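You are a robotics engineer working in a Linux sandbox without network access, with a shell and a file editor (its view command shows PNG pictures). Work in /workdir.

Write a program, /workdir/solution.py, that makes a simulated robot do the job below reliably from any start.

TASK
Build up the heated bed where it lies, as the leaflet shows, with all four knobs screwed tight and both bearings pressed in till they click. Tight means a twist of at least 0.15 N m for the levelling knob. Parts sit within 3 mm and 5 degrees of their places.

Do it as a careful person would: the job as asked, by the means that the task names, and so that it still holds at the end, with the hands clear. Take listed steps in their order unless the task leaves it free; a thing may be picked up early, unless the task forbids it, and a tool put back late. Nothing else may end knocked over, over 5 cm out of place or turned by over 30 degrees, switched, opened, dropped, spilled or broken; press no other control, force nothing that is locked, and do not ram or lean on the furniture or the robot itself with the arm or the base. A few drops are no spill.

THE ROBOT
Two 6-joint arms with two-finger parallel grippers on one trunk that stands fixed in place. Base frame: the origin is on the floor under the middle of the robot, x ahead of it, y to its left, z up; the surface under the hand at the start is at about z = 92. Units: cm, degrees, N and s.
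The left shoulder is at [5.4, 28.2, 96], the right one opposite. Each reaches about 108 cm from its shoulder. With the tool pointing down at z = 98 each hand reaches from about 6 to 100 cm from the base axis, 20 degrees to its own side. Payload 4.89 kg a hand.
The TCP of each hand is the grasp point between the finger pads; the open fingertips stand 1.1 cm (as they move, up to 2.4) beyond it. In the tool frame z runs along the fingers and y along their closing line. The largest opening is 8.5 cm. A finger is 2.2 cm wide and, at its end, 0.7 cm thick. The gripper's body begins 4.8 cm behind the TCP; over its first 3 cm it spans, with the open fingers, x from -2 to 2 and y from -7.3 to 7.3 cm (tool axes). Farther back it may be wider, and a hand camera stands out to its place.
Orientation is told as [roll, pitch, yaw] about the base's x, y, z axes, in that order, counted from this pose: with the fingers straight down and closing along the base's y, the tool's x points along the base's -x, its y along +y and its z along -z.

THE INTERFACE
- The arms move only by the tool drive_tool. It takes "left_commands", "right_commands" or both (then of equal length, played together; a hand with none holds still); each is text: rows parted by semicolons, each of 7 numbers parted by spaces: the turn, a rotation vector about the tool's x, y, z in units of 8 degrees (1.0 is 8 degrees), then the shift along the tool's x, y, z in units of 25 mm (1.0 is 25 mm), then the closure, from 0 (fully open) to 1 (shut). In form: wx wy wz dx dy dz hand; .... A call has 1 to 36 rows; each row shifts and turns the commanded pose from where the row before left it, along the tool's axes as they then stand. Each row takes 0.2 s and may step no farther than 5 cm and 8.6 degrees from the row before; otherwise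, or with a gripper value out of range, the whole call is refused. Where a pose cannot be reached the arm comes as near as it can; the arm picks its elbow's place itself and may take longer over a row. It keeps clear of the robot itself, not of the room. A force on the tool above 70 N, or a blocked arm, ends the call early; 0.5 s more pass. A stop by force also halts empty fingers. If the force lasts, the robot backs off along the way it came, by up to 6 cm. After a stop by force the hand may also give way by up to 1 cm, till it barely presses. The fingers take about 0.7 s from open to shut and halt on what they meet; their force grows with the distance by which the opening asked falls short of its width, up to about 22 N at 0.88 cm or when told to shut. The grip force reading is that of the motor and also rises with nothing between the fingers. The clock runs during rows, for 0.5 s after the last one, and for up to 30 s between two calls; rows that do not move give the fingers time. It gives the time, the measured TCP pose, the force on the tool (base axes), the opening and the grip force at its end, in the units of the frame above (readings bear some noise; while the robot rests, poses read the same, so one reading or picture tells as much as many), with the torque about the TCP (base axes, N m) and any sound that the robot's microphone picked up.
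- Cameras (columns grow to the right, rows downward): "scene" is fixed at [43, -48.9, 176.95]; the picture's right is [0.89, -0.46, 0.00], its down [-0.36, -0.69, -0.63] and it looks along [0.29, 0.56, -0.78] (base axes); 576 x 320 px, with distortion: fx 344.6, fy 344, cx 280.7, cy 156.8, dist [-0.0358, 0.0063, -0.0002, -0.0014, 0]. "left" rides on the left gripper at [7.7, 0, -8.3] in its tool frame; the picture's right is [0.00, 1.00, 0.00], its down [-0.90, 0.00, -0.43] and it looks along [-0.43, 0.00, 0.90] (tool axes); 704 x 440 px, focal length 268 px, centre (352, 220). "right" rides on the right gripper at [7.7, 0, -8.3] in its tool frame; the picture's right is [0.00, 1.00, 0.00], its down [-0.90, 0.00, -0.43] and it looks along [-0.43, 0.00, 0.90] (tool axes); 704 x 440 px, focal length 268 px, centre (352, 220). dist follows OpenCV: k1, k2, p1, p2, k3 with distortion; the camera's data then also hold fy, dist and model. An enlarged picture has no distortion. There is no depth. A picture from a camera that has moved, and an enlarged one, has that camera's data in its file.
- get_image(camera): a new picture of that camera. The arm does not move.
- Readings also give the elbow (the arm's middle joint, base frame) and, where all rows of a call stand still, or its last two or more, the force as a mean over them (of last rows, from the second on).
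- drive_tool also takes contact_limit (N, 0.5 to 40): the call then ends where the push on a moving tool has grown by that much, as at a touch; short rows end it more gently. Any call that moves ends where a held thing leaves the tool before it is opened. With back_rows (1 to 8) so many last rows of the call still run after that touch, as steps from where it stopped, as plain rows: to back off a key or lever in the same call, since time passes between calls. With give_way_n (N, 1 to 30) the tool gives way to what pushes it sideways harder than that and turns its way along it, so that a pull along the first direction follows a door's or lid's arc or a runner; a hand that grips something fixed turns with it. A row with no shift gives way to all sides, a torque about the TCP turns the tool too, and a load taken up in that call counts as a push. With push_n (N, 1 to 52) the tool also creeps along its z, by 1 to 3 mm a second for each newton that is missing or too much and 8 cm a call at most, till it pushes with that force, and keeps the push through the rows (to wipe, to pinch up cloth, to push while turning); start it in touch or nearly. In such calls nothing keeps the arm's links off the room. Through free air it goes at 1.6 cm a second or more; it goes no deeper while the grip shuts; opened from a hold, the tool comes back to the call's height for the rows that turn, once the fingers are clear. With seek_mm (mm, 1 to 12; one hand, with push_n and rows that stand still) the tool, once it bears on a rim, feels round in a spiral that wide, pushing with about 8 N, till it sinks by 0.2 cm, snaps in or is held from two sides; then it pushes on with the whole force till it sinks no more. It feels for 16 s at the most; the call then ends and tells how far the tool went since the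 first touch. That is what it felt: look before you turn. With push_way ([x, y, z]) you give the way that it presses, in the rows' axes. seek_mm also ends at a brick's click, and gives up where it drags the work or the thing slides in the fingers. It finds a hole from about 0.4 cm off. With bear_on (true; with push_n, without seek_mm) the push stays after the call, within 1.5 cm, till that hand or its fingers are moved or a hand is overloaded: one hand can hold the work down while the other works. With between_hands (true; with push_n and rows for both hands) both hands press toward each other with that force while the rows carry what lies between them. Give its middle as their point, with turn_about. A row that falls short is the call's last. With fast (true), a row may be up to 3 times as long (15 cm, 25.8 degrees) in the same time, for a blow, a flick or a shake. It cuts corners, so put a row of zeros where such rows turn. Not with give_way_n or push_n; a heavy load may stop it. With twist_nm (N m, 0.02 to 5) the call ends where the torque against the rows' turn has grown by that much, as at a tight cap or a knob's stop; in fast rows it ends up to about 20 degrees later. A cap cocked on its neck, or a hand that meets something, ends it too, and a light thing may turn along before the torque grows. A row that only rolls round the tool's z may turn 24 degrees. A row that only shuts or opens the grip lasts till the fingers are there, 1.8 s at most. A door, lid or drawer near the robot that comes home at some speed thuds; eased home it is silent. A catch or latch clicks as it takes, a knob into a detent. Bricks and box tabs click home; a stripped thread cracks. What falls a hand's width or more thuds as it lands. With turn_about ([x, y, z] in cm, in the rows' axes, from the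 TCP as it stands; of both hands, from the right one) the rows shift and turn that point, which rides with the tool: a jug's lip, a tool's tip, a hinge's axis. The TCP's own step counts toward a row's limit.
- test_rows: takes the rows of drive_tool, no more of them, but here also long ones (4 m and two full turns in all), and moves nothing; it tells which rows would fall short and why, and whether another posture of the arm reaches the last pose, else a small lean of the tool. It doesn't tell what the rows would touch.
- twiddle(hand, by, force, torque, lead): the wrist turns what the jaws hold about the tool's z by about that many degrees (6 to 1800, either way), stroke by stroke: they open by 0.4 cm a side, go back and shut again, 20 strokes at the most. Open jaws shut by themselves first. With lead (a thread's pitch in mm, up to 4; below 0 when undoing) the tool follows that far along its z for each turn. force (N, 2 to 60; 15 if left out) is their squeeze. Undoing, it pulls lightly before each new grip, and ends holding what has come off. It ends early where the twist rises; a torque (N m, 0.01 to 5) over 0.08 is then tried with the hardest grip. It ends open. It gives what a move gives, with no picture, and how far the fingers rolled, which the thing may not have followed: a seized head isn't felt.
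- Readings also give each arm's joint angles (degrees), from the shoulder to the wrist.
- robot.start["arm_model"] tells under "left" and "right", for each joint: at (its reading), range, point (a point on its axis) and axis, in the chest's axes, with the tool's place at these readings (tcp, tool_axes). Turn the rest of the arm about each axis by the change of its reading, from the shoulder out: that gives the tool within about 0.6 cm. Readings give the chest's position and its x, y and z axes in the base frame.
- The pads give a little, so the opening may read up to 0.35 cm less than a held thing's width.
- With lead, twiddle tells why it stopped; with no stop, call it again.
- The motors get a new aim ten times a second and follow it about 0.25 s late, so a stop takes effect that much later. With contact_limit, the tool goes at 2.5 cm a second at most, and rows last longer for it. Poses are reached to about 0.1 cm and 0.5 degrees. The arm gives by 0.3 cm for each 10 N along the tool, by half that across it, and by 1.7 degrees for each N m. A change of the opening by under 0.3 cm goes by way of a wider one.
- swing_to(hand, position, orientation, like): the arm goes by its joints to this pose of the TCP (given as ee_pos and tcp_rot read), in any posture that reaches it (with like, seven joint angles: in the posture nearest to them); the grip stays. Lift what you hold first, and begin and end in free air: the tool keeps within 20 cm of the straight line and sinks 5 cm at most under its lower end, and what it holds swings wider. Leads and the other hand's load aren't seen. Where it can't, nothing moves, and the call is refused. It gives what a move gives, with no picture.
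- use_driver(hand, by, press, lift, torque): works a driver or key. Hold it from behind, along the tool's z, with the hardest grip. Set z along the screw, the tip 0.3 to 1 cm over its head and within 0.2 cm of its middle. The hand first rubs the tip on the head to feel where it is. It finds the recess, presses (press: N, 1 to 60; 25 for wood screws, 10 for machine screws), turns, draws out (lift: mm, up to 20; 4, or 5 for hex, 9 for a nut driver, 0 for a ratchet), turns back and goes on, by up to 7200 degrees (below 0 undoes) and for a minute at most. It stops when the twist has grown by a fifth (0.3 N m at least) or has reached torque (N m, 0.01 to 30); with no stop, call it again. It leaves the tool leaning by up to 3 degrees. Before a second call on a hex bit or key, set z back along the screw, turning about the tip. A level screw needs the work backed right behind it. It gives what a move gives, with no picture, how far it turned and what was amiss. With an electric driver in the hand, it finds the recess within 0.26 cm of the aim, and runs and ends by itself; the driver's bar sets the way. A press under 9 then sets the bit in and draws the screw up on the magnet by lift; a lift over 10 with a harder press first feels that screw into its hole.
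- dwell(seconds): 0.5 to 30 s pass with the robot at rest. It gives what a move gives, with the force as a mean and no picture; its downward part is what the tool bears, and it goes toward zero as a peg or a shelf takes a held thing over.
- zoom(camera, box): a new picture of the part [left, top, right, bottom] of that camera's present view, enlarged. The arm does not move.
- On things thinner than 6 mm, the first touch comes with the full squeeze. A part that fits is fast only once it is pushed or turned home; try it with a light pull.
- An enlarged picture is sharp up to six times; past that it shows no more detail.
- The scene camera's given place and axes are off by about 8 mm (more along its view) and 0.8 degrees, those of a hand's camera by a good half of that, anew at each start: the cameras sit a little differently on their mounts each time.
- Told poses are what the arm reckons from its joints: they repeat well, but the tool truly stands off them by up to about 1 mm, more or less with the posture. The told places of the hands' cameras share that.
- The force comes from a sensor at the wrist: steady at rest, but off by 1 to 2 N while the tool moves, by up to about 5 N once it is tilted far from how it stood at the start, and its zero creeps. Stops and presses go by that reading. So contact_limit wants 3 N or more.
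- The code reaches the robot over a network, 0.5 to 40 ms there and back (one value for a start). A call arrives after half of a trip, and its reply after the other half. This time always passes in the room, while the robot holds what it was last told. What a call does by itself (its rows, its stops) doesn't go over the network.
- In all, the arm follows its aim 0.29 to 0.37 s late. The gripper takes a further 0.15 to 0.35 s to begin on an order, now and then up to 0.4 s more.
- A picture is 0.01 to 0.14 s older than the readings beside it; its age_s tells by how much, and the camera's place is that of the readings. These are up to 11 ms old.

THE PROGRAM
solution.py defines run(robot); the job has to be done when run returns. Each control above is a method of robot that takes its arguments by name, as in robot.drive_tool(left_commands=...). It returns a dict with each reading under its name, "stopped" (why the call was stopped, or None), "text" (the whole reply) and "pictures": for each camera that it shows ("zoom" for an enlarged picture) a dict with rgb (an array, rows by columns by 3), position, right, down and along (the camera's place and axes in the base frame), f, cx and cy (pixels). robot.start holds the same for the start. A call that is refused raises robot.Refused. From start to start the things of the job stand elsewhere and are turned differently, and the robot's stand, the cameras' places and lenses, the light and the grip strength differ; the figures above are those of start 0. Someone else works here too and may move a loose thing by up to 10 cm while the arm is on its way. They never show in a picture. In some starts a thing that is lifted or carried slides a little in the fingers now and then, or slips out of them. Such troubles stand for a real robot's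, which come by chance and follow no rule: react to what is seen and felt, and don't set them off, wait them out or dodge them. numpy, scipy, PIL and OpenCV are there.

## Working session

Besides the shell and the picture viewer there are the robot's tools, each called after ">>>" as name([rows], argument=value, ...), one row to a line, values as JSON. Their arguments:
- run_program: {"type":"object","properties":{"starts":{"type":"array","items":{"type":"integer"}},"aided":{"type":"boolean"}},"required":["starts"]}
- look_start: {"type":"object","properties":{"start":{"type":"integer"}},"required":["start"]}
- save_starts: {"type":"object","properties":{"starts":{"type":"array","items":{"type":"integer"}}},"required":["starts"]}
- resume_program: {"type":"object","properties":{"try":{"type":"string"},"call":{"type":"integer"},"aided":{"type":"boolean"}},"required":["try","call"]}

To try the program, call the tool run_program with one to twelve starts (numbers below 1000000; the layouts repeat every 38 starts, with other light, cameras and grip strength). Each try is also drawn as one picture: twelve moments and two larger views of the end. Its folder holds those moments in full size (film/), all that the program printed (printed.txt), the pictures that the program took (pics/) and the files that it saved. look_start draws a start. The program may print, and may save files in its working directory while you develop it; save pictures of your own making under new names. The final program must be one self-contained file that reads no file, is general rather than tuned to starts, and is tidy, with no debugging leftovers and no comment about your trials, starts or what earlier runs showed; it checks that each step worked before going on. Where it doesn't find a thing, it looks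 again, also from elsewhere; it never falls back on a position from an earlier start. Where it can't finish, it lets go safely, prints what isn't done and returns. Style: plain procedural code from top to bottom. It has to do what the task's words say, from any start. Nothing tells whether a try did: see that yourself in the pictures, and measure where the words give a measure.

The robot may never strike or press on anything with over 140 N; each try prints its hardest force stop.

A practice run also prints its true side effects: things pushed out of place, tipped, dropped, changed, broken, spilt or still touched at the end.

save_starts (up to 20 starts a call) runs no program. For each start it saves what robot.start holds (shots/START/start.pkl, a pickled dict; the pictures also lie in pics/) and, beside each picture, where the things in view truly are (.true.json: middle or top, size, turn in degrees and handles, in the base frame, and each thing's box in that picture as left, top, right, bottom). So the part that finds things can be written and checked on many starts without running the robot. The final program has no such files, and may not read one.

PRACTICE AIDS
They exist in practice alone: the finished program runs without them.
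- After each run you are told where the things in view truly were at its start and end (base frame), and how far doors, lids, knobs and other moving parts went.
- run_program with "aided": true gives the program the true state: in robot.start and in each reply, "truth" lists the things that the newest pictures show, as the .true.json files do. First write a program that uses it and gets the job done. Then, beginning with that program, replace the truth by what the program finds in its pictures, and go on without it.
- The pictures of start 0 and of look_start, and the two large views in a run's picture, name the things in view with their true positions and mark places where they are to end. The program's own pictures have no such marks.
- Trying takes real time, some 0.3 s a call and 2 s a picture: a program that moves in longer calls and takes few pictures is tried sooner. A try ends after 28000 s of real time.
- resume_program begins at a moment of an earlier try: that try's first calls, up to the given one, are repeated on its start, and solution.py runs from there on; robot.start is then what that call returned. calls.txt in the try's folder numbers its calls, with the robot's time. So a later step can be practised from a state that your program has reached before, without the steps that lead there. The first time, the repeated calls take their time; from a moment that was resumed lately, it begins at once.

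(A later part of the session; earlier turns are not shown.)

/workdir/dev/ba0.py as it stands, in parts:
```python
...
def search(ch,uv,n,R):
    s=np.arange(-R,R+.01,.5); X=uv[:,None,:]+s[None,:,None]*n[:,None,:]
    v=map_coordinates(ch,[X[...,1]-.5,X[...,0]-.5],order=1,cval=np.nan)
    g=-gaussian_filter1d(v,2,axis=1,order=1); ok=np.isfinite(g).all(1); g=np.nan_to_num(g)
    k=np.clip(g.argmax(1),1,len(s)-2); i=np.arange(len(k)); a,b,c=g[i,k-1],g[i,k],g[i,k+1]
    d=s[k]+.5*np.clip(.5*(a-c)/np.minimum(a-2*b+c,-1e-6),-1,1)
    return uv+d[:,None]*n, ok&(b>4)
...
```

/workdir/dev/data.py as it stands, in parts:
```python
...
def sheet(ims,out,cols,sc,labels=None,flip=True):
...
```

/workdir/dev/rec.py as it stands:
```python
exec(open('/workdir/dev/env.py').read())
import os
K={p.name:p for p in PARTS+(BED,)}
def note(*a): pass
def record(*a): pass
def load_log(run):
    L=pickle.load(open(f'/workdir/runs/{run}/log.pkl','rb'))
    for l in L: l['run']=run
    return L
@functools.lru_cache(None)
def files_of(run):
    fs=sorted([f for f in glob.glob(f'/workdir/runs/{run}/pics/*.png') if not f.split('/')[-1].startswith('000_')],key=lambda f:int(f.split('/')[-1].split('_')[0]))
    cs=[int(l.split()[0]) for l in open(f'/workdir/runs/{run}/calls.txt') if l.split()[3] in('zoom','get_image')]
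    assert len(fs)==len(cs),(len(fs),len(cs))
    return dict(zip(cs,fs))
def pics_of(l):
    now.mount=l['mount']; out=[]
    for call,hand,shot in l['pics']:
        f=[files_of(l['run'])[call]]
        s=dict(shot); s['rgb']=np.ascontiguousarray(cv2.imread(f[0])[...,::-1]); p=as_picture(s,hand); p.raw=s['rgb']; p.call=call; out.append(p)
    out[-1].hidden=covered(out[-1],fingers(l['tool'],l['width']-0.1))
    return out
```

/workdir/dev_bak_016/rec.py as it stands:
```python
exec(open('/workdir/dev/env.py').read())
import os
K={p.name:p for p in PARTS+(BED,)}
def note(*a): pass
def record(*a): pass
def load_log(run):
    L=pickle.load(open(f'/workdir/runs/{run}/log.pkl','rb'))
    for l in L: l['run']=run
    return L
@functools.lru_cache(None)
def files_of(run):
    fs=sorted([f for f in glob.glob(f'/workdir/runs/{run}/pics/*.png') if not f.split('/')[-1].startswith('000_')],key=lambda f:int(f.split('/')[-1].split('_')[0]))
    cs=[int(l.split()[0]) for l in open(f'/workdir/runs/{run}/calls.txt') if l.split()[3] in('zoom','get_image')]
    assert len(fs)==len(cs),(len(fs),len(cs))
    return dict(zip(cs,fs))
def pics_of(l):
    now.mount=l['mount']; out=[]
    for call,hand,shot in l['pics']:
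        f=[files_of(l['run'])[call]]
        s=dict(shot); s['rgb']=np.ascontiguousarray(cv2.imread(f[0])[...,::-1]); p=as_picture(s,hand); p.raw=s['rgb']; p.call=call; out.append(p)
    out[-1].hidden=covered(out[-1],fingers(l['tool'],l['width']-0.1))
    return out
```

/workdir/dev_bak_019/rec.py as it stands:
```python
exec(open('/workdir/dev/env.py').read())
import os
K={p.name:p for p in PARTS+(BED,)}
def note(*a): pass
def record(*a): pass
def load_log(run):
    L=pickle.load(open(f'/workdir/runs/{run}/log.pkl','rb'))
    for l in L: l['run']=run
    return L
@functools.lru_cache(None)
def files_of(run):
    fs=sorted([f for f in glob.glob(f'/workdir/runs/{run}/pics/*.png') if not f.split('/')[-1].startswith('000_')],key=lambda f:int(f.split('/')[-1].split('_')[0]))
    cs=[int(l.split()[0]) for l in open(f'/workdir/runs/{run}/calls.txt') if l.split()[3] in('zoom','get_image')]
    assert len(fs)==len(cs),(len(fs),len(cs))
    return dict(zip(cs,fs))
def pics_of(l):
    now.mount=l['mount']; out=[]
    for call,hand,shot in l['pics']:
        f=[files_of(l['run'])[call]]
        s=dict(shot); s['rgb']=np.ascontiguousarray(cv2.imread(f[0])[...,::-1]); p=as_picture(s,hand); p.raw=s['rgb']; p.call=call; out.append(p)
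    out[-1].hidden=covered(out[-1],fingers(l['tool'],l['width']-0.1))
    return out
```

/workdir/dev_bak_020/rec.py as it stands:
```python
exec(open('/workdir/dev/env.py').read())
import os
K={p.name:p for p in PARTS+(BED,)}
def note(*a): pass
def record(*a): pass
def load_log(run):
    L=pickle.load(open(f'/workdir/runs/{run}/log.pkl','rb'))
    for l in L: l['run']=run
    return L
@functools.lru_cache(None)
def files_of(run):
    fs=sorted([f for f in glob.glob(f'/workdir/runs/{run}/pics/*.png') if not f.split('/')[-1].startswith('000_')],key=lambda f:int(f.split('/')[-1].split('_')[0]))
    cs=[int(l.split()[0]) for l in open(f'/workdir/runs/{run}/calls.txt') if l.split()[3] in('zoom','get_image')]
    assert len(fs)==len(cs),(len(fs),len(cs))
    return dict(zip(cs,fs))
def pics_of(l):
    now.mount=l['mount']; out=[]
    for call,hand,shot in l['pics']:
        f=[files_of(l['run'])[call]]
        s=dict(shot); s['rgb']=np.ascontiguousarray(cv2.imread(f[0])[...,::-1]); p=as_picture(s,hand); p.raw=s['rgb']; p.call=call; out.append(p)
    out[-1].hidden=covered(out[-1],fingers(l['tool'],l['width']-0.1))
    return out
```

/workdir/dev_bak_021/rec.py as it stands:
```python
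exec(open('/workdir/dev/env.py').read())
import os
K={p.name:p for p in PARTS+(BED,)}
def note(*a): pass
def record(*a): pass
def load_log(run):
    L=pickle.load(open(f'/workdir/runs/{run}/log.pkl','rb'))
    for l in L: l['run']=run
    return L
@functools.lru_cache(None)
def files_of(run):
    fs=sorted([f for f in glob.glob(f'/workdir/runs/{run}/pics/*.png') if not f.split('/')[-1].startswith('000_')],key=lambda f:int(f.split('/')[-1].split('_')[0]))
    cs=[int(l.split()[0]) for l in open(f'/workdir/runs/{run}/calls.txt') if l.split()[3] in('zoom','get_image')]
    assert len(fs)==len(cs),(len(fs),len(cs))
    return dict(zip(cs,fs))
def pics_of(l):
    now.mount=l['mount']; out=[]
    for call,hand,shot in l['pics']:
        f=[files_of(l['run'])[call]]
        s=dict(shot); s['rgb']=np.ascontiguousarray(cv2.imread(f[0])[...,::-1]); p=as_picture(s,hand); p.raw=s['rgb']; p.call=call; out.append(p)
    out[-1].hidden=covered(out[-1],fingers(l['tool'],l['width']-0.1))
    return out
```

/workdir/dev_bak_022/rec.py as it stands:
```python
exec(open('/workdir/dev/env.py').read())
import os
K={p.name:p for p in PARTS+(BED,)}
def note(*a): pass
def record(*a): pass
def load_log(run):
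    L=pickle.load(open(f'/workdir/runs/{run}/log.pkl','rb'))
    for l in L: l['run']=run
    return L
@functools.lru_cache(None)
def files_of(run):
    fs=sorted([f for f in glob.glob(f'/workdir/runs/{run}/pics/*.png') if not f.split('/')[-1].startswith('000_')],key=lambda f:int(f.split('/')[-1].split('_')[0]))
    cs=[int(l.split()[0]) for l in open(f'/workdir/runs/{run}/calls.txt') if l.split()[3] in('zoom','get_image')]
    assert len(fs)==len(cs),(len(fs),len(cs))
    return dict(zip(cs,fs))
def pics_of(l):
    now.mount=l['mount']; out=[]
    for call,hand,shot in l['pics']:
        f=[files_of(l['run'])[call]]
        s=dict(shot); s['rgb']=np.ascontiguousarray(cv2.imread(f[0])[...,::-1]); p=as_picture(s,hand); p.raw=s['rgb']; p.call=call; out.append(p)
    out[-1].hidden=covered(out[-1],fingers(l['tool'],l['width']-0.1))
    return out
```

```bash
cd /workdir; cat > /tmp/last.py <<'E'
exec(open('/workdir/dev/rec.py').read())
import sys
ims=[];lab=[]
for run in sys.argv[3:]:
    F=files_of(run); cs=sorted(F)
    for k in eval(sys.argv[2]):
        ims.append(np.ascontiguousarray(cv2.imread(F[cs[k]])[...,::-1])); lab.append(f'{run[-3:]} c{cs[k]}')
sheet(ims,'tmp_a.png',int(sys.argv[1]),0.55,lab)
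E
python /tmp/last.py 3 "(-43,-42,-33,-32,-20,-19,-15,-14,-1)" 023_start319
```

```text
(no output)
```

View /workdir/tmp_a.png

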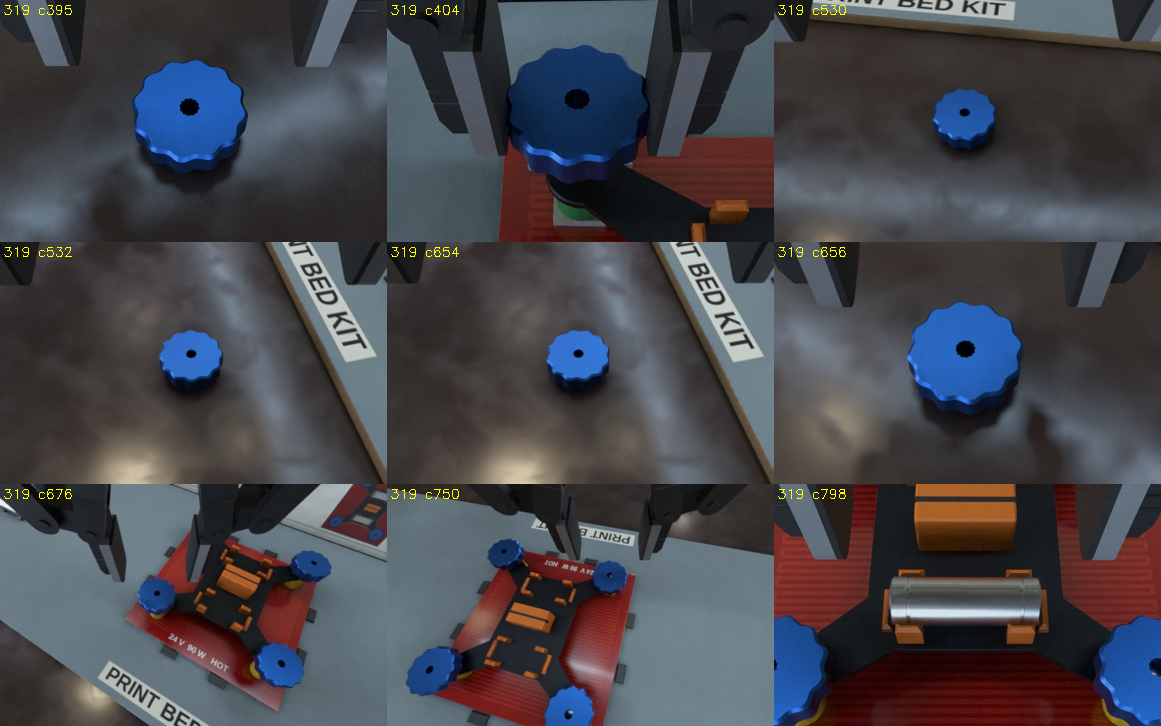

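>>> run_program(starts=[328,329,330,331,332,333,334,335,336,337,338,339])

```text
start 328: the program ran to its end; ended at 1301 s after 770 calls; force stops 0; side effects: none; picture: runs/024_start328/film.png
truly, at the start (base frame, cm): cable bracket middle [84.3, 47.4, 92.8], turned 93.0 degrees; short spacer middle [56.8, 8.5, 92.7], turned 137.0 degrees; long spacer middle [77.3, -4.2, 93.8], turned 56.0 degrees; long spacer middle [73.6, -16.8, 93.8], turned -58.0 degrees; long spacer middle [58.5, -23.2, 92.8], turned 86.0 degrees; carriage plate middle [77.3, 29.0, 93.9], turned -86.0 degrees; levelling knob middle [54.7, 23.0, 92.7], turned -92.0 degrees; levelling knob middle [89.5, -21.3, 93.2], turned 52.0 degrees; levelling knob middle [60.7, -19.2, 93.6], turned 174.0 degrees; levelling knob middle [82.1, -21.4, 93.6], turned -96.0 degrees; linear bearing middle [72.2, 41.0, 93.6], turned -90.0 degrees; linear bearing middle [79.2, 41.0, 93.6], turned -90.0 degrees; heated bed middle [74.3, 10.0, 94.5], turned -90.0 degrees; bed kit board middle [74.3, 10.0, 92.6], turned -90.0 degrees
truly, at the end (base frame, cm): cable bracket middle [81.0, 15.3, 94.0], turned -91.0 degrees; short spacer middle [79.8, 15.4, 94.3], turned 146.0 degrees; long spacer middle [79.6, 4.4, 94.1], turned 63.0 degrees; long spacer middle [68.6, 4.6, 94.1], turned -45.0 degrees; long spacer middle [68.9, 15.6, 94.1], turned 140.0 degrees; carriage plate middle [74.3, 10.0, 96.0], turned -91.0 degrees; levelling knob middle [79.9, 15.4, 96.0], turned -162.0 degrees; levelling knob middle [79.6, 4.4, 96.0], turned 64.0 degrees; levelling knob middle [68.9, 15.6, 96.0], turned -177.0 degrees; levelling knob middle [68.6, 4.6, 96.0], turned -108.0 degrees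; linear bearing middle [77.4, 9.9, 96.1], turned -91.0 degrees; linear bearing middle [71.2, 10.1, 96.1], turned -91.0 degrees
Setback: the cable bracket is not in the fingers.
Setback: the cable bracket is not in the fingers.
Setback: the cable bracket is not in the fingers.
Setback: the long spacer has moved.
The bed is built up: four knobs tight, both bearings clicked in.

start 329: the program ran to its end; ended at 1151 s after 681 calls; force stops 0; side effects: none; picture: runs/024_start329/film.png
truly, at the start (base frame, cm): cable bracket middle [62.0, 13.5, 92.8], turned -26.0 degrees; short spacer middle [67.7, -16.0, 93.6], turned -117.0 degrees; long spacer middle [62.3, 4.5, 92.9], turned -93.0 degrees; long spacer middle [68.6, -28.9, 92.9], turned -126.0 degrees; long spacer middle [65.9, -21.2, 93.8], turned -93.0 degrees; carriage plate middle [65.3, 39.2, 93.9], turned 122.0 degrees; levelling knob middle [63.4, -28.1, 92.7], turned 134.0 degrees; levelling knob middle [75.5, -7.8, 93.6], turned -135.0 degrees; levelling knob middle [72.8, -16.3, 93.6], turned -65.0 degrees; levelling knob middle [92.3, -20.7, 93.6], turned 123.0 degrees; linear bearing middle [77.2, 41.0, 93.6], turned -90.0 degrees; linear bearing middle [84.2, 41.0, 93.6], turned -90.0 degrees; silicone mat middle [88.3, -51.6, 92.1], its own corners [[73.2, -30.0, 92.1], [73.2, -72.5, 92.1], [103.1, -72.9, 92.1], [103.0, -30.4, 92.1]], 100% lying open
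truly, at the end (base frame, cm): cable bracket middle [86.0, 15.3, 94.0], turned -92.0 degrees; short spacer middle [84.9, 15.3, 94.3], turned -63.0 degrees; long spacer middle [73.7, 4.7, 94.1], turned -97.0 degrees; long spacer middle [84.6, 4.3, 94.1], turned -97.0 degrees; long spacer middle [74.0, 15.6, 94.1], turned -64.0 degrees; carriage plate middle [79.3, 9.9, 96.0], turned 89.0 degrees; levelling knob middle [84.7, 4.3, 96.0], turned 141.0 degrees; levelling knob middle [73.7, 4.6, 96.0], turned -178.0 degrees; levelling knob middle [84.9, 15.3, 96.0], turned -104.0 degrees; levelling knob middle [74.0, 15.6, 96.0], turned 140.0 degrees; linear bearing middle [82.4, 9.8, 96.1], turned -91.0 degrees; linear bearing middle [76.2, 10.0, 96.1], turned -91.0 degrees
Setback: the linear bearing is not in the fingers.
The bed is built up: four knobs tight, both bearings clicked in.

start 330: the program ran to its end; ended at 1074 s after 641 calls; force stops 0; side effects: none; picture: runs/024_start330/film.png
truly, at the start (base frame, cm): cable bracket middle [71.9, 38.8, 92.8], turned -61.0 degrees; short spacer middle [68.8, -6.5, 93.6], turned -152.0 degrees; long spacer middle [85.0, -19.0, 93.8], turned 61.0 degrees; long spacer middle [101.5, -25.0, 92.9], turned -48.0 degrees; long spacer middle [62.8, -8.5, 92.9], turned -99.0 degrees; carriage plate middle [72.0, 17.6, 93.9], turned -98.0 degrees; levelling knob middle [80.8, -18.6, 93.6], turned 83.0 degrees; levelling knob middle [66.0, -21.7, 93.6], turned 79.0 degrees; levelling knob middle [65.9, 1.7, 93.6], turned -10.0 degrees; levelling knob middle [86.9, -42.6, 92.9], turned 112.0 degrees; linear bearing middle [77.2, 31.0, 93.6], turned -90.0 degrees; linear bearing middle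 [84.2, 31.0, 93.6], turned -90.0 degrees; heated bed middle [79.3, 0.0, 94.5], turned -90.0 degrees; bed kit board middle [79.3, 0.0, 92.6], turned -90.0 degrees
truly, at the end (base frame, cm): cable bracket middle [86.1, 5.2, 94.0], turned -93.0 degrees; short spacer middle [84.9, 5.2, 94.3], turned -127.0 degrees; long spacer middle [73.9, 5.6, 94.1], turned 75.0 degrees; long spacer middle [84.6, -5.7, 94.1], turned -92.0 degrees; long spacer middle [73.6, -5.4, 94.1], turned -91.0 degrees; carriage plate middle [79.3, -0.1, 96.0], turned -91.0 degrees; levelling knob middle [73.9, 5.6, 96.0], turned 73.0 degrees; levelling knob middle [84.6, -5.7, 96.0], turned 68.0 degrees; levelling knob middle [73.6, -5.4, 96.0], turned -56.0 degrees; levelling knob middle [84.9, 5.3, 96.0], turned 160.0 degrees; linear bearing middle [76.2, 0.0, 96.1], turned -92.0 degrees; linear bearing middle [82.4, -0.2, 96.1], turned -91.0 degrees
The bed is built up: four knobs tight, both bearings clicked in.

start 331: the program ran to its end; ended at 1193 s after 686 calls; force stops 0; side effects: none; picture: runs/024_start331/film.png
truly, at the start (base frame, cm): cable bracket middle [75.2, -12.9, 93.7], turned 15.0 degrees; short spacer middle [77.3, -37.4, 92.7], turned 18.0 degrees; long spacer middle [69.1, -36.6, 92.8], turned 174.0 degrees; long spacer middle [79.6, -14.4, 93.8], turned -34.0 degrees; long spacer middle [66.0, -24.0, 93.8], turned -75.0 degrees; carriage plate middle [77.3, 19.0, 93.9], turned -86.0 degrees; levelling knob middle [62.6, -11.9, 93.6], turned 119.0 degrees; levelling knob middle [77.2, -28.7, 93.6], turned -167.0 degrees; levelling knob middle [60.2, 1.0, 93.6], turned 25.0 degrees; levelling knob middle [82.5, -34.7, 93.6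], turned 88.0 degrees; linear bearing middle [72.2, 31.0, 93.6], turned -90.0 degrees; linear bearing middle [79.2, 31.0, 93.6], turned -90.0 degrees; heated bed middle [74.3, 0.0, 94.5], turned -90.0 degrees; bed kit board middle [74.3, 0.0, 92.6], turned -90.0 degrees
truly, at the end (base frame, cm): cable bracket middle [81.1, 5.4, 94.0], turned -92.0 degrees; long spacer middle [68.7, -5.3, 94.1], turned 137.0 degrees; long spacer middle [79.6, -5.6, 94.1], turned -32.0 degrees; long spacer middle [68.9, 5.7, 94.1], turned -50.0 degrees; carriage plate middle [74.3, 0.1, 96.0], turned -91.0 degrees; levelling knob middle [79.7, -5.6, 96.0], turned 102.0 degrees; levelling knob middle [68.9, 5.7, 96.0], turned -157.0 degrees; levelling knob middle [68.7, -5.3, 96.0], turned -20.0 degrees; levelling knob middle [79.9, 5.4, 96.0], turned 107.0 degrees; linear bearing middle [77.4, 0.0, 96.1], turned -91.0 degrees; linear bearing middle [71.2, 0.1, 96.1], turned -91.0 degrees
The bed is built up: four knobs tight, both bearings clicked in.

start 332: the program ran to its end; ended at 1370 s after 783 calls; force stops 0; side effects: none; picture: runs/024_start332/film.png
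truly, at the start (base frame, cm): cable bracket middle [52.2, 11.5, 92.8], turned 65.0 degrees; short spacer middle [59.2, -22.5, 93.6], turned 150.0 degrees; long spacer middle [71.5, -18.0, 93.8], turned 83.0 degrees; long spacer middle [53.5, -1.2, 92.8], turned 89.0 degrees; long spacer middle [83.3, -28.8, 93.8], turned 72.0 degrees; carriage plate middle [73.5, 22.5, 93.9], turned 18.0 degrees; levelling knob middle [67.5, -26.4, 93.6], turned 1.0 degrees; levelling knob middle [52.6, -6.7, 92.7], turned -69.0 degrees; levelling knob middle [59.8, -29.9, 93.6], turned 101.0 degrees; levelling knob middle [74.6, -31.1, 92.9], turned -83.0 degrees; linear bearing middle [67.2, 36.0, 93.6], turned -90.0 degrees; linear bearing middle [74.2, 36.0, 93.6], turned -90.0 degrees; heated bed middle [69.3, 5.0, 94.5], turned -90.0 degrees; bed kit board middle [69.3, 5.0, 92.6], turned -90.0 degrees
truly, at the end (base frame, cm): cable bracket middle [75.9, 10.3, 94.0], turned -90.0 degrees; short spacer middle [74.8, 10.3, 94.3], turned -171.0 degrees; long spacer middle [74.8, -0.7, 94.1], turned 93.0 degrees; long spacer middle [63.7, 10.3, 94.1], turned 149.0 degrees; long spacer middle [63.7, -0.7, 94.1], turned 101.0 degrees; carriage plate middle [69.2, 4.8, 96.0], turned 90.0 degrees; levelling knob middle [63.7, 10.3, 96.0], turned 2.0 degrees; levelling knob middle [74.7, -0.7, 96.0], turned -82.0 degrees; levelling knob middle [74.7, 10.3, 96.0], turned 112.0 degrees; levelling knob middle [63.7, -0.7, 96.0], turned 1.0 degrees; linear bearing middle [72.3, 4.8, 96.1], turned -91.0 degrees; linear bearing middle [66.1, 4.8, 96.1], turned -90.0 degrees
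Setback: the cable bracket has moved.
Setback: the cable bracket is not in the fingers.
Setback: the long spacer is not in the fingers.
The bed is built up: four knobs tight, both bearings clicked in.

start 333: the program ran to its end; ended at 1185 s after 704 calls; force stops 0; side effects: none; picture: runs/024_start333/film.png
truly, at the start (base frame, cm): cable bracket middle [71.0, 41.9, 93.7], turned -98.0 degrees; short spacer middle [67.3, -7.2, 93.6], turned 45.0 degrees; long spacer middle [62.7, 9.7, 92.9], turned -7.0 degrees; long spacer middle [68.4, -16.8, 93.8], turned 61.0 degrees; long spacer middle [61.5, -4.4, 92.9], turned 133.0 degrees; carriage plate middle [80.4, 27.5, 93.9], turned 178.0 degrees; levelling knob middle [64.2, 15.1, 93.3], turned -113.0 degrees; levelling knob middle [90.3, -5.0, 93.6], turned 30.0 degrees; levelling knob middle [72.0, -10.0, 93.6], turned -16.0 degrees; levelling knob middle [92.9, -18.3, 93.6], turned -144.0 degrees; linear bearing middle [77.2, 41.0, 93.6], turned -90.0 degrees; linear bearing middle [84.2, 41.0, 93.6], turned -90.0 degrees
truly, at the end (base frame, cm): cable bracket middle [86.1, 15.3, 94.0], turned -91.0 degrees; short spacer middle [84.9, 15.3, 94.3], turned 75.0 degrees; long spacer middle [73.6, 4.6, 94.1], turned -13.0 degrees; long spacer middle [84.6, 4.3, 94.1], turned 82.0 degrees; long spacer middle [73.8, 15.6, 94.1], turned 148.0 degrees; carriage plate middle [79.3, 9.9, 96.0], turned 88.0 degrees; levelling knob middle [73.6, 4.6, 96.0], turned 156.0 degrees; levelling knob middle [73.9, 15.6, 96.0], turned 34.0 degrees; levelling knob middle [84.9, 15.3, 96.0], turned -56.0 degrees; levelling knob middle [84.6, 4.3, 96.0], turned -161.0 degrees; linear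 bearing middle [82.4, 9.8, 96.1], turned -92.0 degrees; linear bearing middle [76.2, 10.0, 96.1], turned -92.0 degrees
The bed is built up: four knobs tight, both bearings clicked in.

start 334: the program ran to its end; ended at 1267 s after 771 calls; force stops 0; side effects: none; picture: runs/024_start334/film.png
truly, at the start (base frame, cm): cable bracket middle [73.5, 33.6, 93.7], turned -56.0 degrees; short spacer middle [68.4, -14.4, 92.8], turned -89.0 degrees; long spacer middle [73.7, -1.9, 93.8], turned 84.0 degrees; long spacer middle [81.0, -22.9, 92.9], turned -11.0 degrees; long spacer middle [72.4, 8.3, 93.8], turned -24.0 degrees; carriage plate middle [87.3, 34.0, 93.9], turned -86.0 degrees; levelling knob middle [70.8, 24.9, 93.6], turned -148.0 degrees; levelling knob middle [96.0, -9.5, 93.6], turned -142.0 degrees; levelling knob middle [66.7, 8.3, 92.7], turned -104.0 degrees; levelling knob middle [97.9, -19.0, 93.6], turned -33.0 degrees; linear bearing middle [82.2, 46.0, 93.6], turned -90.0 degrees; linear bearing middle [89.2, 46.0, 93.6], turned -90.0 degrees; heated bed middle [84.3, 15.0, 94.5], turned -90.0 degrees
truly, at the end (base frame, cm): cable bracket middle [91.0, 20.3, 94.0], turned -92.0 degrees; short spacer middle [89.9, 20.3, 94.3], turned -108.0 degrees; long spacer middle [78.8, 20.6, 94.1], turned 112.0 degrees; long spacer middle [89.6, 9.2, 94.1], turned -15.0 degrees; long spacer middle [78.5, 9.6, 94.1], turned -28.0 degrees; carriage plate middle [84.2, 14.9, 96.0], turned -91.0 degrees; levelling knob middle [78.8, 20.6, 96.0], turned -170.0 degrees; levelling knob middle [89.6, 9.3, 96.0], turned -149.0 degrees; levelling knob middle [78.6, 9.6, 96.0], turned -155.0 degrees; levelling knob middle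 [89.8, 20.3, 96.0], turned -22.0 degrees; linear bearing middle [81.1, 15.0, 96.1], turned -91.0 degrees; linear bearing middle [87.3, 14.8, 96.1], turned -91.0 degrees
Setback: the levelling knob is not in the fingers.
The bed is built up: four knobs tight, both bearings clicked in.

start 335: the program ran to its end; ended at 1162 s after 681 calls; force stops 0; side effects: none; picture: runs/024_start335/film.png
truly, at the start (base frame, cm): cable bracket middle [61.2, -1.5, 92.8], turned -153.0 degrees; short spacer middle [82.8, -38.8, 92.7], turned 170.0 degrees; long spacer middle [91.8, -16.5, 93.8], turned -139.0 degrees; long spacer middle [59.8, 13.1, 92.9], turned 100.0 degrees; long spacer middle [62.8, -7.9, 92.9], turned -65.0 degrees; carriage plate middle [65.9, 25.9, 93.9], turned 11.0 degrees; levelling knob middle [78.6, -11.4, 93.6], turned 21.0 degrees; levelling knob middle [68.7, -39.9, 92.7], turned 79.0 degrees; levelling knob middle [87.7, -35.9, 93.1], turned -14.0 degrees; levelling knob middle [86.4, -22.5, 93.6], turned 101.0 degrees; linear bearing middle [77.2, 31.0, 93.6], turned -90.0 degrees; linear bearing middle [84.2, 31.0, 93.6], turned -90.0 degrees; heated bed middle [79.3, 0.0, 94.5], turned -90.0 degrees
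truly, at the end (base frame, cm): cable bracket middle [86.3, 5.4, 94.0], turned -93.0 degrees; short spacer middle [85.1, 5.4, 94.3], turned -180.0 degrees; long spacer middle [84.8, -5.7, 94.1], turned -129.0 degrees; long spacer middle [74.0, 5.7, 94.1], turned 115.0 degrees; long spacer middle [73.8, -5.4, 94.1], turned -60.0 degrees; carriage plate middle [79.4, 0.1, 96.0], turned 89.0 degrees; levelling knob middle [73.8, -5.3, 96.0], turned -9.0 degrees; levelling knob middle [85.1, 5.4, 96.0], turned 109.0 degrees; levelling knob middle [84.8, -5.6, 96.0], turned 75.0 degrees; levelling knob middle [74.1, 5.7, 96.0], turned 87.0 degrees; linear bearing middle [76.3, 0.1, 96.1], turned -91.0 degrees; linear bearing middle [82.5, 0.0, 96.1], turned -91.0 degrees
Setback: the long spacer has moved.
The bed is built up: four knobs tight, both bearings clicked in.

start 336: the program ran to its end; ended at 1152 s after 696 calls; force stops 0; side effects: none; picture: runs/024_start336/film.png
truly, at the start (base frame, cm): cable bracket middle [81.7, 42.0, 92.8], turned -74.0 degrees; short spacer middle [52.6, -4.9, 92.7], turned -52.0 degrees; long spacer middle [58.4, -23.8, 93.8], turned 149.0 degrees; long spacer middle [57.8, 9.7, 93.8], turned 159.0 degrees; long spacer middle [69.2, -25.9, 93.8], turned -118.0 degrees; carriage plate middle [60.4, 23.4, 93.9], turned 18.0 degrees; levelling knob middle [60.9, -30.7, 93.3], turned 101.0 degrees; levelling knob middle [57.1, -17.7, 93.6], turned 29.0 degrees; levelling knob middle [92.5, -21.6, 92.7], turned -174.0 degrees; levelling knob middle [73.6, -25.0, 93.6], turned 171.0 degrees; linear bearing middle [67.2, 36.0, 93.6], turned -90.0 degrees; linear bearing middle [74.2, 36.0, 93.6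], turned -90.0 degrees; heated bed middle [69.3, 5.0, 94.5], turned -90.0 degrees; bed kit board middle [69.3, 5.0, 92.6], turned -90.0 degrees
truly, at the end (base frame, cm): cable bracket middle [76.1, 10.3, 94.0], turned -91.0 degrees; short spacer middle [74.9, 10.3, 94.3], turned -43.0 degrees; long spacer middle [63.7, -0.4, 94.1], turned 160.0 degrees; long spacer middle [64.0, 10.6, 94.1], turned 162.0 degrees; long spacer middle [74.7, -0.6, 94.1], turned -109.0 degrees; carriage plate middle [69.4, 4.9, 96.0], turned 89.0 degrees; levelling knob middle [63.7, -0.4, 96.0], turned -127.0 degrees; levelling knob middle [74.7, -0.6, 96.0], turned 14.0 degrees; levelling knob middle [74.9, 10.4, 96.0], turned 103.0 degrees; levelling knob middle [63.9, 10.6, 96.0], turned -173.0 degrees; linear bearing middle [72.5, 4.8, 96.1], turned -91.0 degrees; linear bearing middle [66.3, 5.0, 96.1], turned -91.0 degrees
Setback: the long spacer is not in the fingers.
The bed is built up: four knobs tight, both bearings clicked in.

start 337: the program ran to its end; ended at 1046 s after 654 calls; force stops 0; side effects: none; picture: runs/024_start337/film.png
truly, at the start (base frame, cm): cable bracket middle [55.6, 41.0, 93.7], turned -90.0 degrees; short spacer middle [50.8, -2.4, 92.7], turned 36.0 degrees; long spacer middle [69.7, -23.8, 93.8], turned 76.0 degrees; long spacer middle [52.7, -8.8, 92.9], turned -147.0 degrees; long spacer middle [81.6, -18.3, 93.8], turned 161.0 degrees; carriage plate middle [72.3, 29.0, 93.9], turned -86.0 degrees; levelling knob middle [56.2, -3.2, 93.6], turned -151.0 degrees; levelling knob middle [55.8, 14.4, 93.6], turned -71.0 degrees; levelling knob middle [58.7, -17.9, 93.6], turned -127.0 degrees; levelling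 knob middle [61.0, -23.8, 93.6], turned 143.0 degrees; linear bearing middle [67.2, 41.0, 93.6], turned -90.0 degrees; linear bearing middle [74.2, 41.0, 93.6], turned -90.0 degrees
truly, at the end (base frame, cm): cable bracket middle [76.0, 15.2, 94.0], turned -92.0 degrees; short spacer middle [74.9, 15.3, 94.3], turned 64.0 degrees; long spacer middle [74.6, 4.3, 94.1], turned 97.0 degrees; long spacer middle [63.7, 4.6, 94.1], turned -132.0 degrees; long spacer middle [63.9, 15.5, 94.1], turned -170.0 degrees; carriage plate middle [69.3, 9.9, 96.0], turned -91.0 degrees; levelling knob middle [74.9, 15.3, 96.0], turned 168.0 degrees; levelling knob middle [63.9, 15.6, 96.0], turned -98.0 degrees; levelling knob middle [63.7, 4.6, 96.0], turned -148.0 degrees; levelling knob middle [74.7, 4.3, 96.0], turned 130.0 degrees; linear bearing middle [72.4, 9.8, 96.1], turned -91.0 degrees; linear bearing middle [66.2, 10.0, 96.1], turned -91.0 degrees
The bed is built up: four knobs tight, both bearings clicked in.

start 338: the program ran to its end; ended at 1265 s after 762 calls; force stops 0; side effects: none; picture: runs/024_start338/film.png
truly, at the start (base frame, cm): cable bracket middle [89.3, 44.3, 92.8], turned -112.0 degrees; short spacer middle [67.0, -20.5, 93.6], turned -35.0 degrees; long spacer middle [86.4, -8.2, 93.8], turned -102.0 degrees; long spacer middle [85.9, -32.2, 92.8], turned -1.0 degrees; long spacer middle [66.0, 5.1, 93.8], turned -113.0 degrees; carriage plate middle [82.3, 24.0, 93.9], turned -86.0 degrees; levelling knob middle [77.6, -13.5, 93.6], turned -99.0 degrees; levelling knob middle [69.9, -26.4, 93.6], turned -30.0 degrees; levelling knob middle [86.2, -20.0, 93.6], turned -107.0 degrees; levelling knob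 middle [61.7, -8.2, 92.7], turned 154.0 degrees; linear bearing middle [77.2, 36.0, 93.6], turned -90.0 degrees; linear bearing middle [84.2, 36.0, 93.6], turned -90.0 degrees
truly, at the end (base frame, cm): cable bracket middle [86.1, 10.3, 94.0], turned -92.0 degrees; short spacer middle [85.0, 10.3, 94.3], turned 0.0 degrees; long spacer middle [84.6, -0.7, 94.1], turned -97.0 degrees; long spacer middle [73.6, -0.5, 94.1], turned -177.0 degrees; long spacer middle [73.9, 10.5, 94.1], turned -109.0 degrees; carriage plate middle [79.3, 4.9, 96.0], turned -92.0 degrees; levelling knob middle [73.6, -0.5, 96.0], turned -131.0 degrees; levelling knob middle [84.9, 10.3, 96.0], turned -7.0 degrees; levelling knob middle [84.6, -0.7, 96.0], turned -91.0 degrees; levelling knob middle [73.9, 10.5, 96.0], turned 152.0 degrees; linear bearing middle [76.2, 5.0, 96.1], turned -91.0 degrees; linear bearing middle [82.4, 4.8, 96.1], turned -92.0 degrees
The bed is built up: four knobs tight, both bearings clicked in.

start 339: the program ran to its end; ended at 1280 s after 762 calls; force stops 0; side effects: none; picture: runs/024_start339/film.png
truly, at the start (base frame, cm): cable bracket middle [72.0, -8.4, 93.7], turned 79.0 degrees; short spacer middle [86.8, -29.4, 93.6], turned -68.0 degrees; long spacer middle [82.5, -26.5, 93.8], turned -76.0 degrees; long spacer middle [61.5, 2.7, 92.9], turned -25.0 degrees; long spacer middle [101.3, -25.7, 92.9], turned 39.0 degrees; carriage plate middle [82.3, 24.0, 93.9], turned -86.0 degrees; levelling knob middle [77.2, -20.1, 93.6], turned -47.0 degrees; levelling knob middle [61.7, -4.0, 92.7], turned -57.0 degrees; levelling knob middle [88.7, -16.9, 93.6], turned -61.0 degrees; levelling knob middle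 [67.2, -15.0, 93.6], turned -23.0 degrees; linear bearing middle [77.2, 36.0, 93.6], turned -90.0 degrees; linear bearing middle [84.2, 36.0, 93.6], turned -90.0 degrees
truly, at the end (base frame, cm): cable bracket middle [86.0, 10.3, 94.0], turned -92.0 degrees; short spacer middle [84.8, 10.4, 94.3], turned -43.0 degrees; long spacer middle [73.5, -0.4, 94.1], turned -61.0 degrees; long spacer middle [73.8, 10.7, 94.1], turned -16.0 degrees; long spacer middle [84.6, -0.6, 94.1], turned 41.0 degrees; carriage plate middle [79.1, 5.0, 96.0], turned -91.0 degrees; levelling knob middle [84.8, 10.3, 96.0], turned -35.0 degrees; levelling knob middle [73.5, -0.4, 96.0], turned -93.0 degrees; levelling knob middle [84.5, -0.7, 96.0], turned -59.0 degrees; levelling knob middle [73.8, 10.6, 96.0], turned -28.0 degrees; linear bearing middle [76.0, 5.1, 96.1], turned -92.0 degrees; linear bearing middle [82.2, 4.9, 96.1], turned -91.0 degrees
Setback: the short spacer is not in the fingers.
The bed is built up: four knobs tight, both bearings clicked in.
```

```bash
cd /workdir; sed -n 50,130p runs/024_start328/calls.txt | awk '{printf "%s:%s:%s ", $1,$2,substr($4,1,1)}'; echo; python - <<'E'
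exec(open('/workdir/dev/rec.py').read())
F=files_of('024_start328'); print([c for c in sorted(F) if 50<c<135])
cs=[c for c in sorted(F) if 58<c<135][:20]
sheet([np.ascontiguousarray(cv2.imread(F[c])[...,::-1]) for c in cs],'tmp_a.png',4,0.45,[str(c) for c in cs])
E
```

```text
50:74.8:z 51:78.4:d 52:78.4:z 53:86.7:d 54:86.7:z 55:90.2:d 56:90.2:z 57:97.9:d 58:98.0:z 59:101.5:d 60:101.5:z 61:109.5:d 62:109.5:z 63:110.6:d 64:111.6:d 65:112.7:d 66:114.3:d 67:115.7:d 68:117.4:d 69:123.3:d 70:123.3:z 71:126.8:d 72:126.8:z 73:134.4:d 74:134.4:z 75:135.5:d 76:137.2:d 77:138.6:d 78:140.2:d 79:145.9:d 80:146.0:z 81:149.5:d 82:149.5:z 83:157.1:d 84:157.1:z 85:158.2:d 86:159.2:d 87:160.2:d 88:161.9:d 89:163.3:d 90:165.0:d 91:170.0:d 92:170.1:g 93:170.2:z 94:170.9:z 95:171.2:z 96:171.5:z 97:171.7:z 98:172.0:z 99:172.2:z 100:172.4:z 101:172.7:z 102:173.1:z 103:174.5:z 104:176.6:z 105:181.7:d 106:181.7:z 107:185.2:d 108:185.2:z 109:192.6:d 110:192.7:z 111:196.2:d 112:196.2:z 113:203.5:d 114:203.5:z 115:207.0:d 116:207.1:z 117:214.8:d 118:214.9:z 119:218.4:d 120:218.4:z 121:225.9:d 122:225.9:z 123:227.0:d 124:228.0:d 125:229.1:d 126:230.7:d 127:232.2:d 128:233.0:d 129:234.4:d 130:240.6:d 
[52, 54, 56, 58, 60, 62, 70, 72, 74, 80, 82, 84, 92, 93, 94, 95, 96, 97, 98, 99, 100, 101, 102, 103, 104, 106, 108, 110, 112, 114, 116, 118, 120, 122]
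```

View /workdir/tmp_a.png

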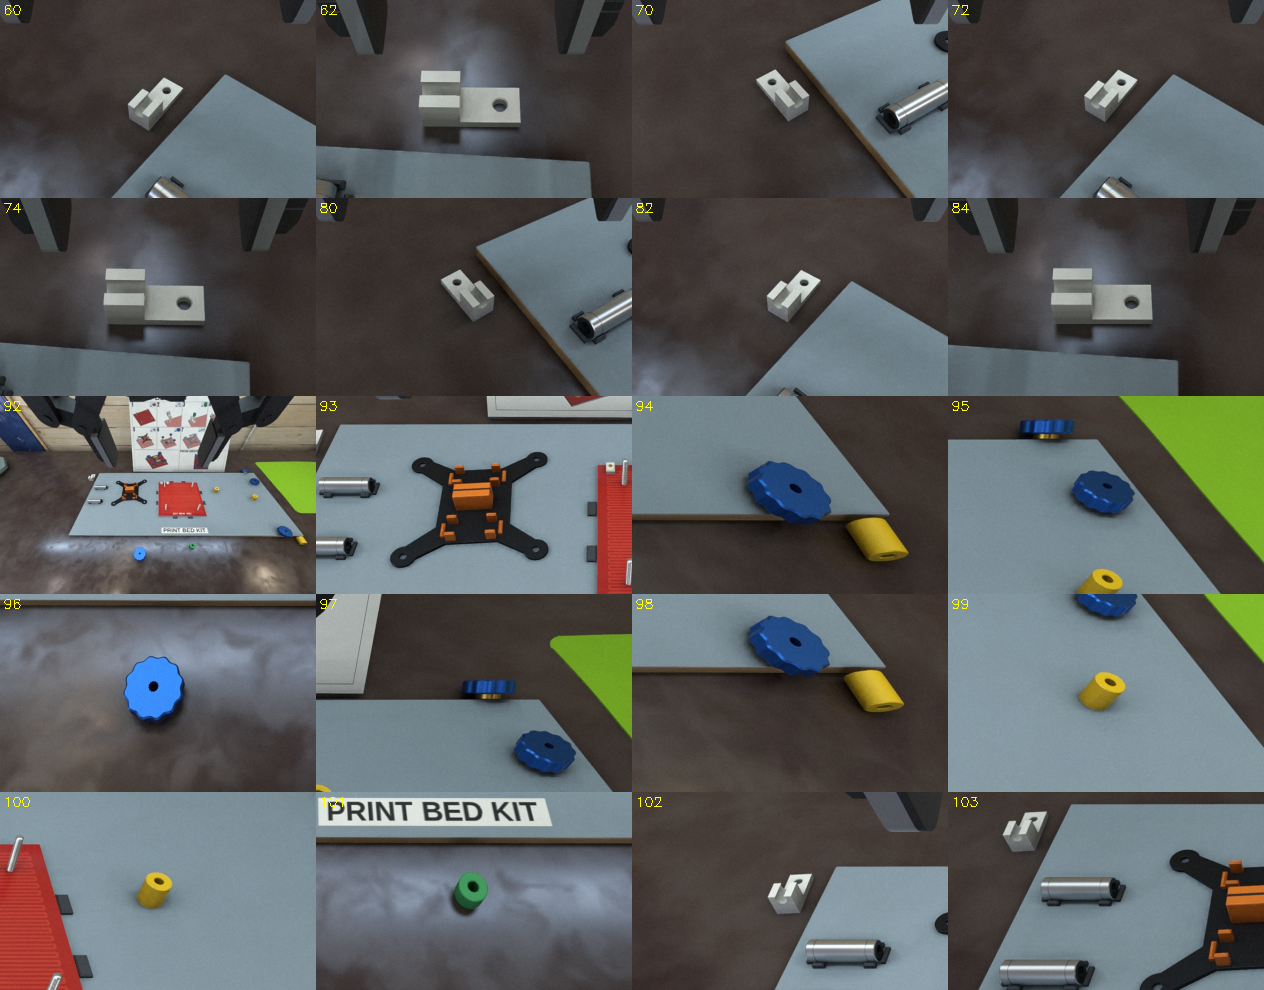

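```bash
cd /workdir; python - <<'E'
import glob,re
for f in sorted(glob.glob('runs/0[12]*/log.txt')):
    L=open(f).read().splitlines(); plan=None; lastex=None
    for l in L:
        if 'examine cable' in l: lastex=l
        if ' plan cable bracket' in l: plan=l
        if 'took cable bracket' in l and plan:
            m=re.search(r'(direct|aside) (\w+) ([\d.]+)',plan)
            if not m: continue
            w=float(re.search(r' w ([\d.]+)',l).group(1)); c=float(m.group(3))
            if w>1.7 or w<1.5 or c>=4:
                print(f.split('/')[1],m.group(1),c,'w',w,'lean',lastex.split()[-1] if lastex else '')
E
cat dev/t_plan.py
```

```text
013_start17 aside 11.79 w 3.88 lean 88.67
013_start22 direct 4.36 w 1.6 lean 0.45
013_start23 direct 0.12 w 0.0 lean 1.64
013_start3 aside 11.68 w 3.89 lean 87.56
013_start9 aside 12.68 w 3.89 lean 88.83
014_start0 direct 3.05 w 3.93 lean 0.19
014_start0 direct 2.55 w 1.47 lean 0.28
014_start1 aside 4.82 w 1.61 lean 0.16
014_start22 direct 4.36 w 1.6 lean 0.48
014_start24 direct 2.78 w 1.48 lean 0.39
014_start7 direct 2.48 w 3.89 lean 0.38
015_start8 direct 4.77 w 1.6 lean 0.66
016_start21 direct 4.62 w 1.61 lean 1.30
016_start35 direct 4.56 w 1.59 lean 0.68
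017_start10 aside 2.35 w 0.0 lean 0.43
017_start10 direct 4.69 w 1.58 lean 0.59
017_start26 aside 6.6 w 1.6 lean 2.09
017_start3 aside 15.68 w 3.89 lean 87.86
020_start125 aside 16.56 w 3.89 lean 90.40
020_start41 aside 15.68 w 3.88 lean 87.17
020_start87 aside 19.74 w 3.92 lean 106.12
021_start207 aside 15.8 w 3.88 lean 87.85
021_start212 direct 4.39 w 1.6 lean 0.21
021_start212 direct 4.05 w 1.6 lean 0.20
022_start250 direct 4.64 w 1.6 lean 0.98
022_start252 direct 6.78 w 1.52 lean 0.57
022_start252 direct 6.81 w 3.88 lean 0.65
exec(open('dev/env.py').read())
from lay import layout
import pickle
def note(*a): pass
K={p.name:p for p in PARTS}
def thing_of(t,B):
    part=K[t['name']]; c=np.array(t['centre']); tilt=t['tilt']; R=turn(UP,t['yaw']+90); loc=c-B
    out=np.array([np.sign(loc[0]),0,0]) if abs(abs(loc[0])-14.5)<abs(abs(loc[1])-35) else np.array([0,np.sign(loc[1]),0])
    if part is BEARING: R=np.eye(3)
    elif tilt==90 and part is BRACKET: R=turn(UP,90)@turn(AHEAD,-90)
    elif tilt: R=turn(np.cross(UP,out),tilt)@R
    pose=plainest(part,(c-R@part.middle,R))
    if tilt in(0,90) or part is BEARING:
        low=placed(pose,part.points)[:,2].min(); pose=shifted(pose,UP*(min((92,92.2,92.9),key=lambda z:abs(z-low))-low))
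    return Record(part=part,pose=pose,score=1,fitted=False)
def seats_of(part):
    z={BRACKET:0,SHORT_SPACER:.4,LONG_SPACER:0,PLATE:1.8,KNOB:2.1,BEARING:2.1}[part]
    P={BRACKET:STUDS[:1],SHORT_SPACER:STUDS[:1],LONG_SPACER:STUDS[1:],PLATE:[0*UP],KNOB:STUDS,BEARING:[SEAT_X*AHEAD,-SEAT_X*AHEAD]}[part]
    return [compose(now.bed,(p+z*UP,np.eye(3))) for p in P]
def tl(R): return round(np.degrees(np.arctan2(-R[2,0],-R[2,2])))
def desc(t,p):
    a=compose(t.pose,p.grip); b=compose(p.pose,p.grip)
    return f"{p.hand[0].upper()}{tl(a[1])}"+(f">{tl(b[1])}/{lean(plainest(t.part,p.pose)):.0f}" if lean(t.pose)>3 else '')+f"({p.cost:.1f})"
if __name__=='__main__':
 for i in ([int(a) for a in sys.argv[1:]] or range(38)):
    s=pickle.load(open(f'shots/{i}/start.pkl','rb')); now.arm={h:read_arm(s,h) for h in HANDS}
    B,T=layout(i); now.bed=(B,np.eye(3)); now.leaflet={'left':21,'right':-21 if i!=12 else -26}; now.things=[thing_of(t,B) for t in T]; out=[]; t0=time.time(); worst=0
    for part in PARTS:
        seats=seats_of(part); o=part.name[:2]+':'
        for t in sorted([t for t in now.things if t.part is part],key=lambda t:-t.pose[0][1]):
            for k in range(3):
                t1=time.time()
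                p=plan_to_seat(t,seats) if lean(t.pose)<8 else None
                if p and (p.cost<7 or k): worst=max(worst,time.time()-t1); break
                q=plan_to_table(t); worst=max(worst,time.time()-t1)
                if not q: break
                o+='~'+desc(t,q); R=plainest(part,q.pose)[1]; t.pose=(q.pose[0]*[1,1,0]+92*UP,turn(UP,heading(R[:,0])))
            if not p: o+='FAIL '; seat=seats.pop(); t.pose=seat; continue
            o+=desc(t,p); j=np.argmin([np.linalg.norm(s[0]-p.pose[0]) for s in seats]); t.pose=seats.pop(j)
            if part is KNOB: q=plan_strokes(t); o+=f"[{q.hand[0]}{q.tilt}:{q.first-q.last:.0f}]"
            o+=' '
        out.append(o)
    print(i,''.join(out),f'{time.time()-t0:.0f}/{worst:.0f}s',flush=True)
```

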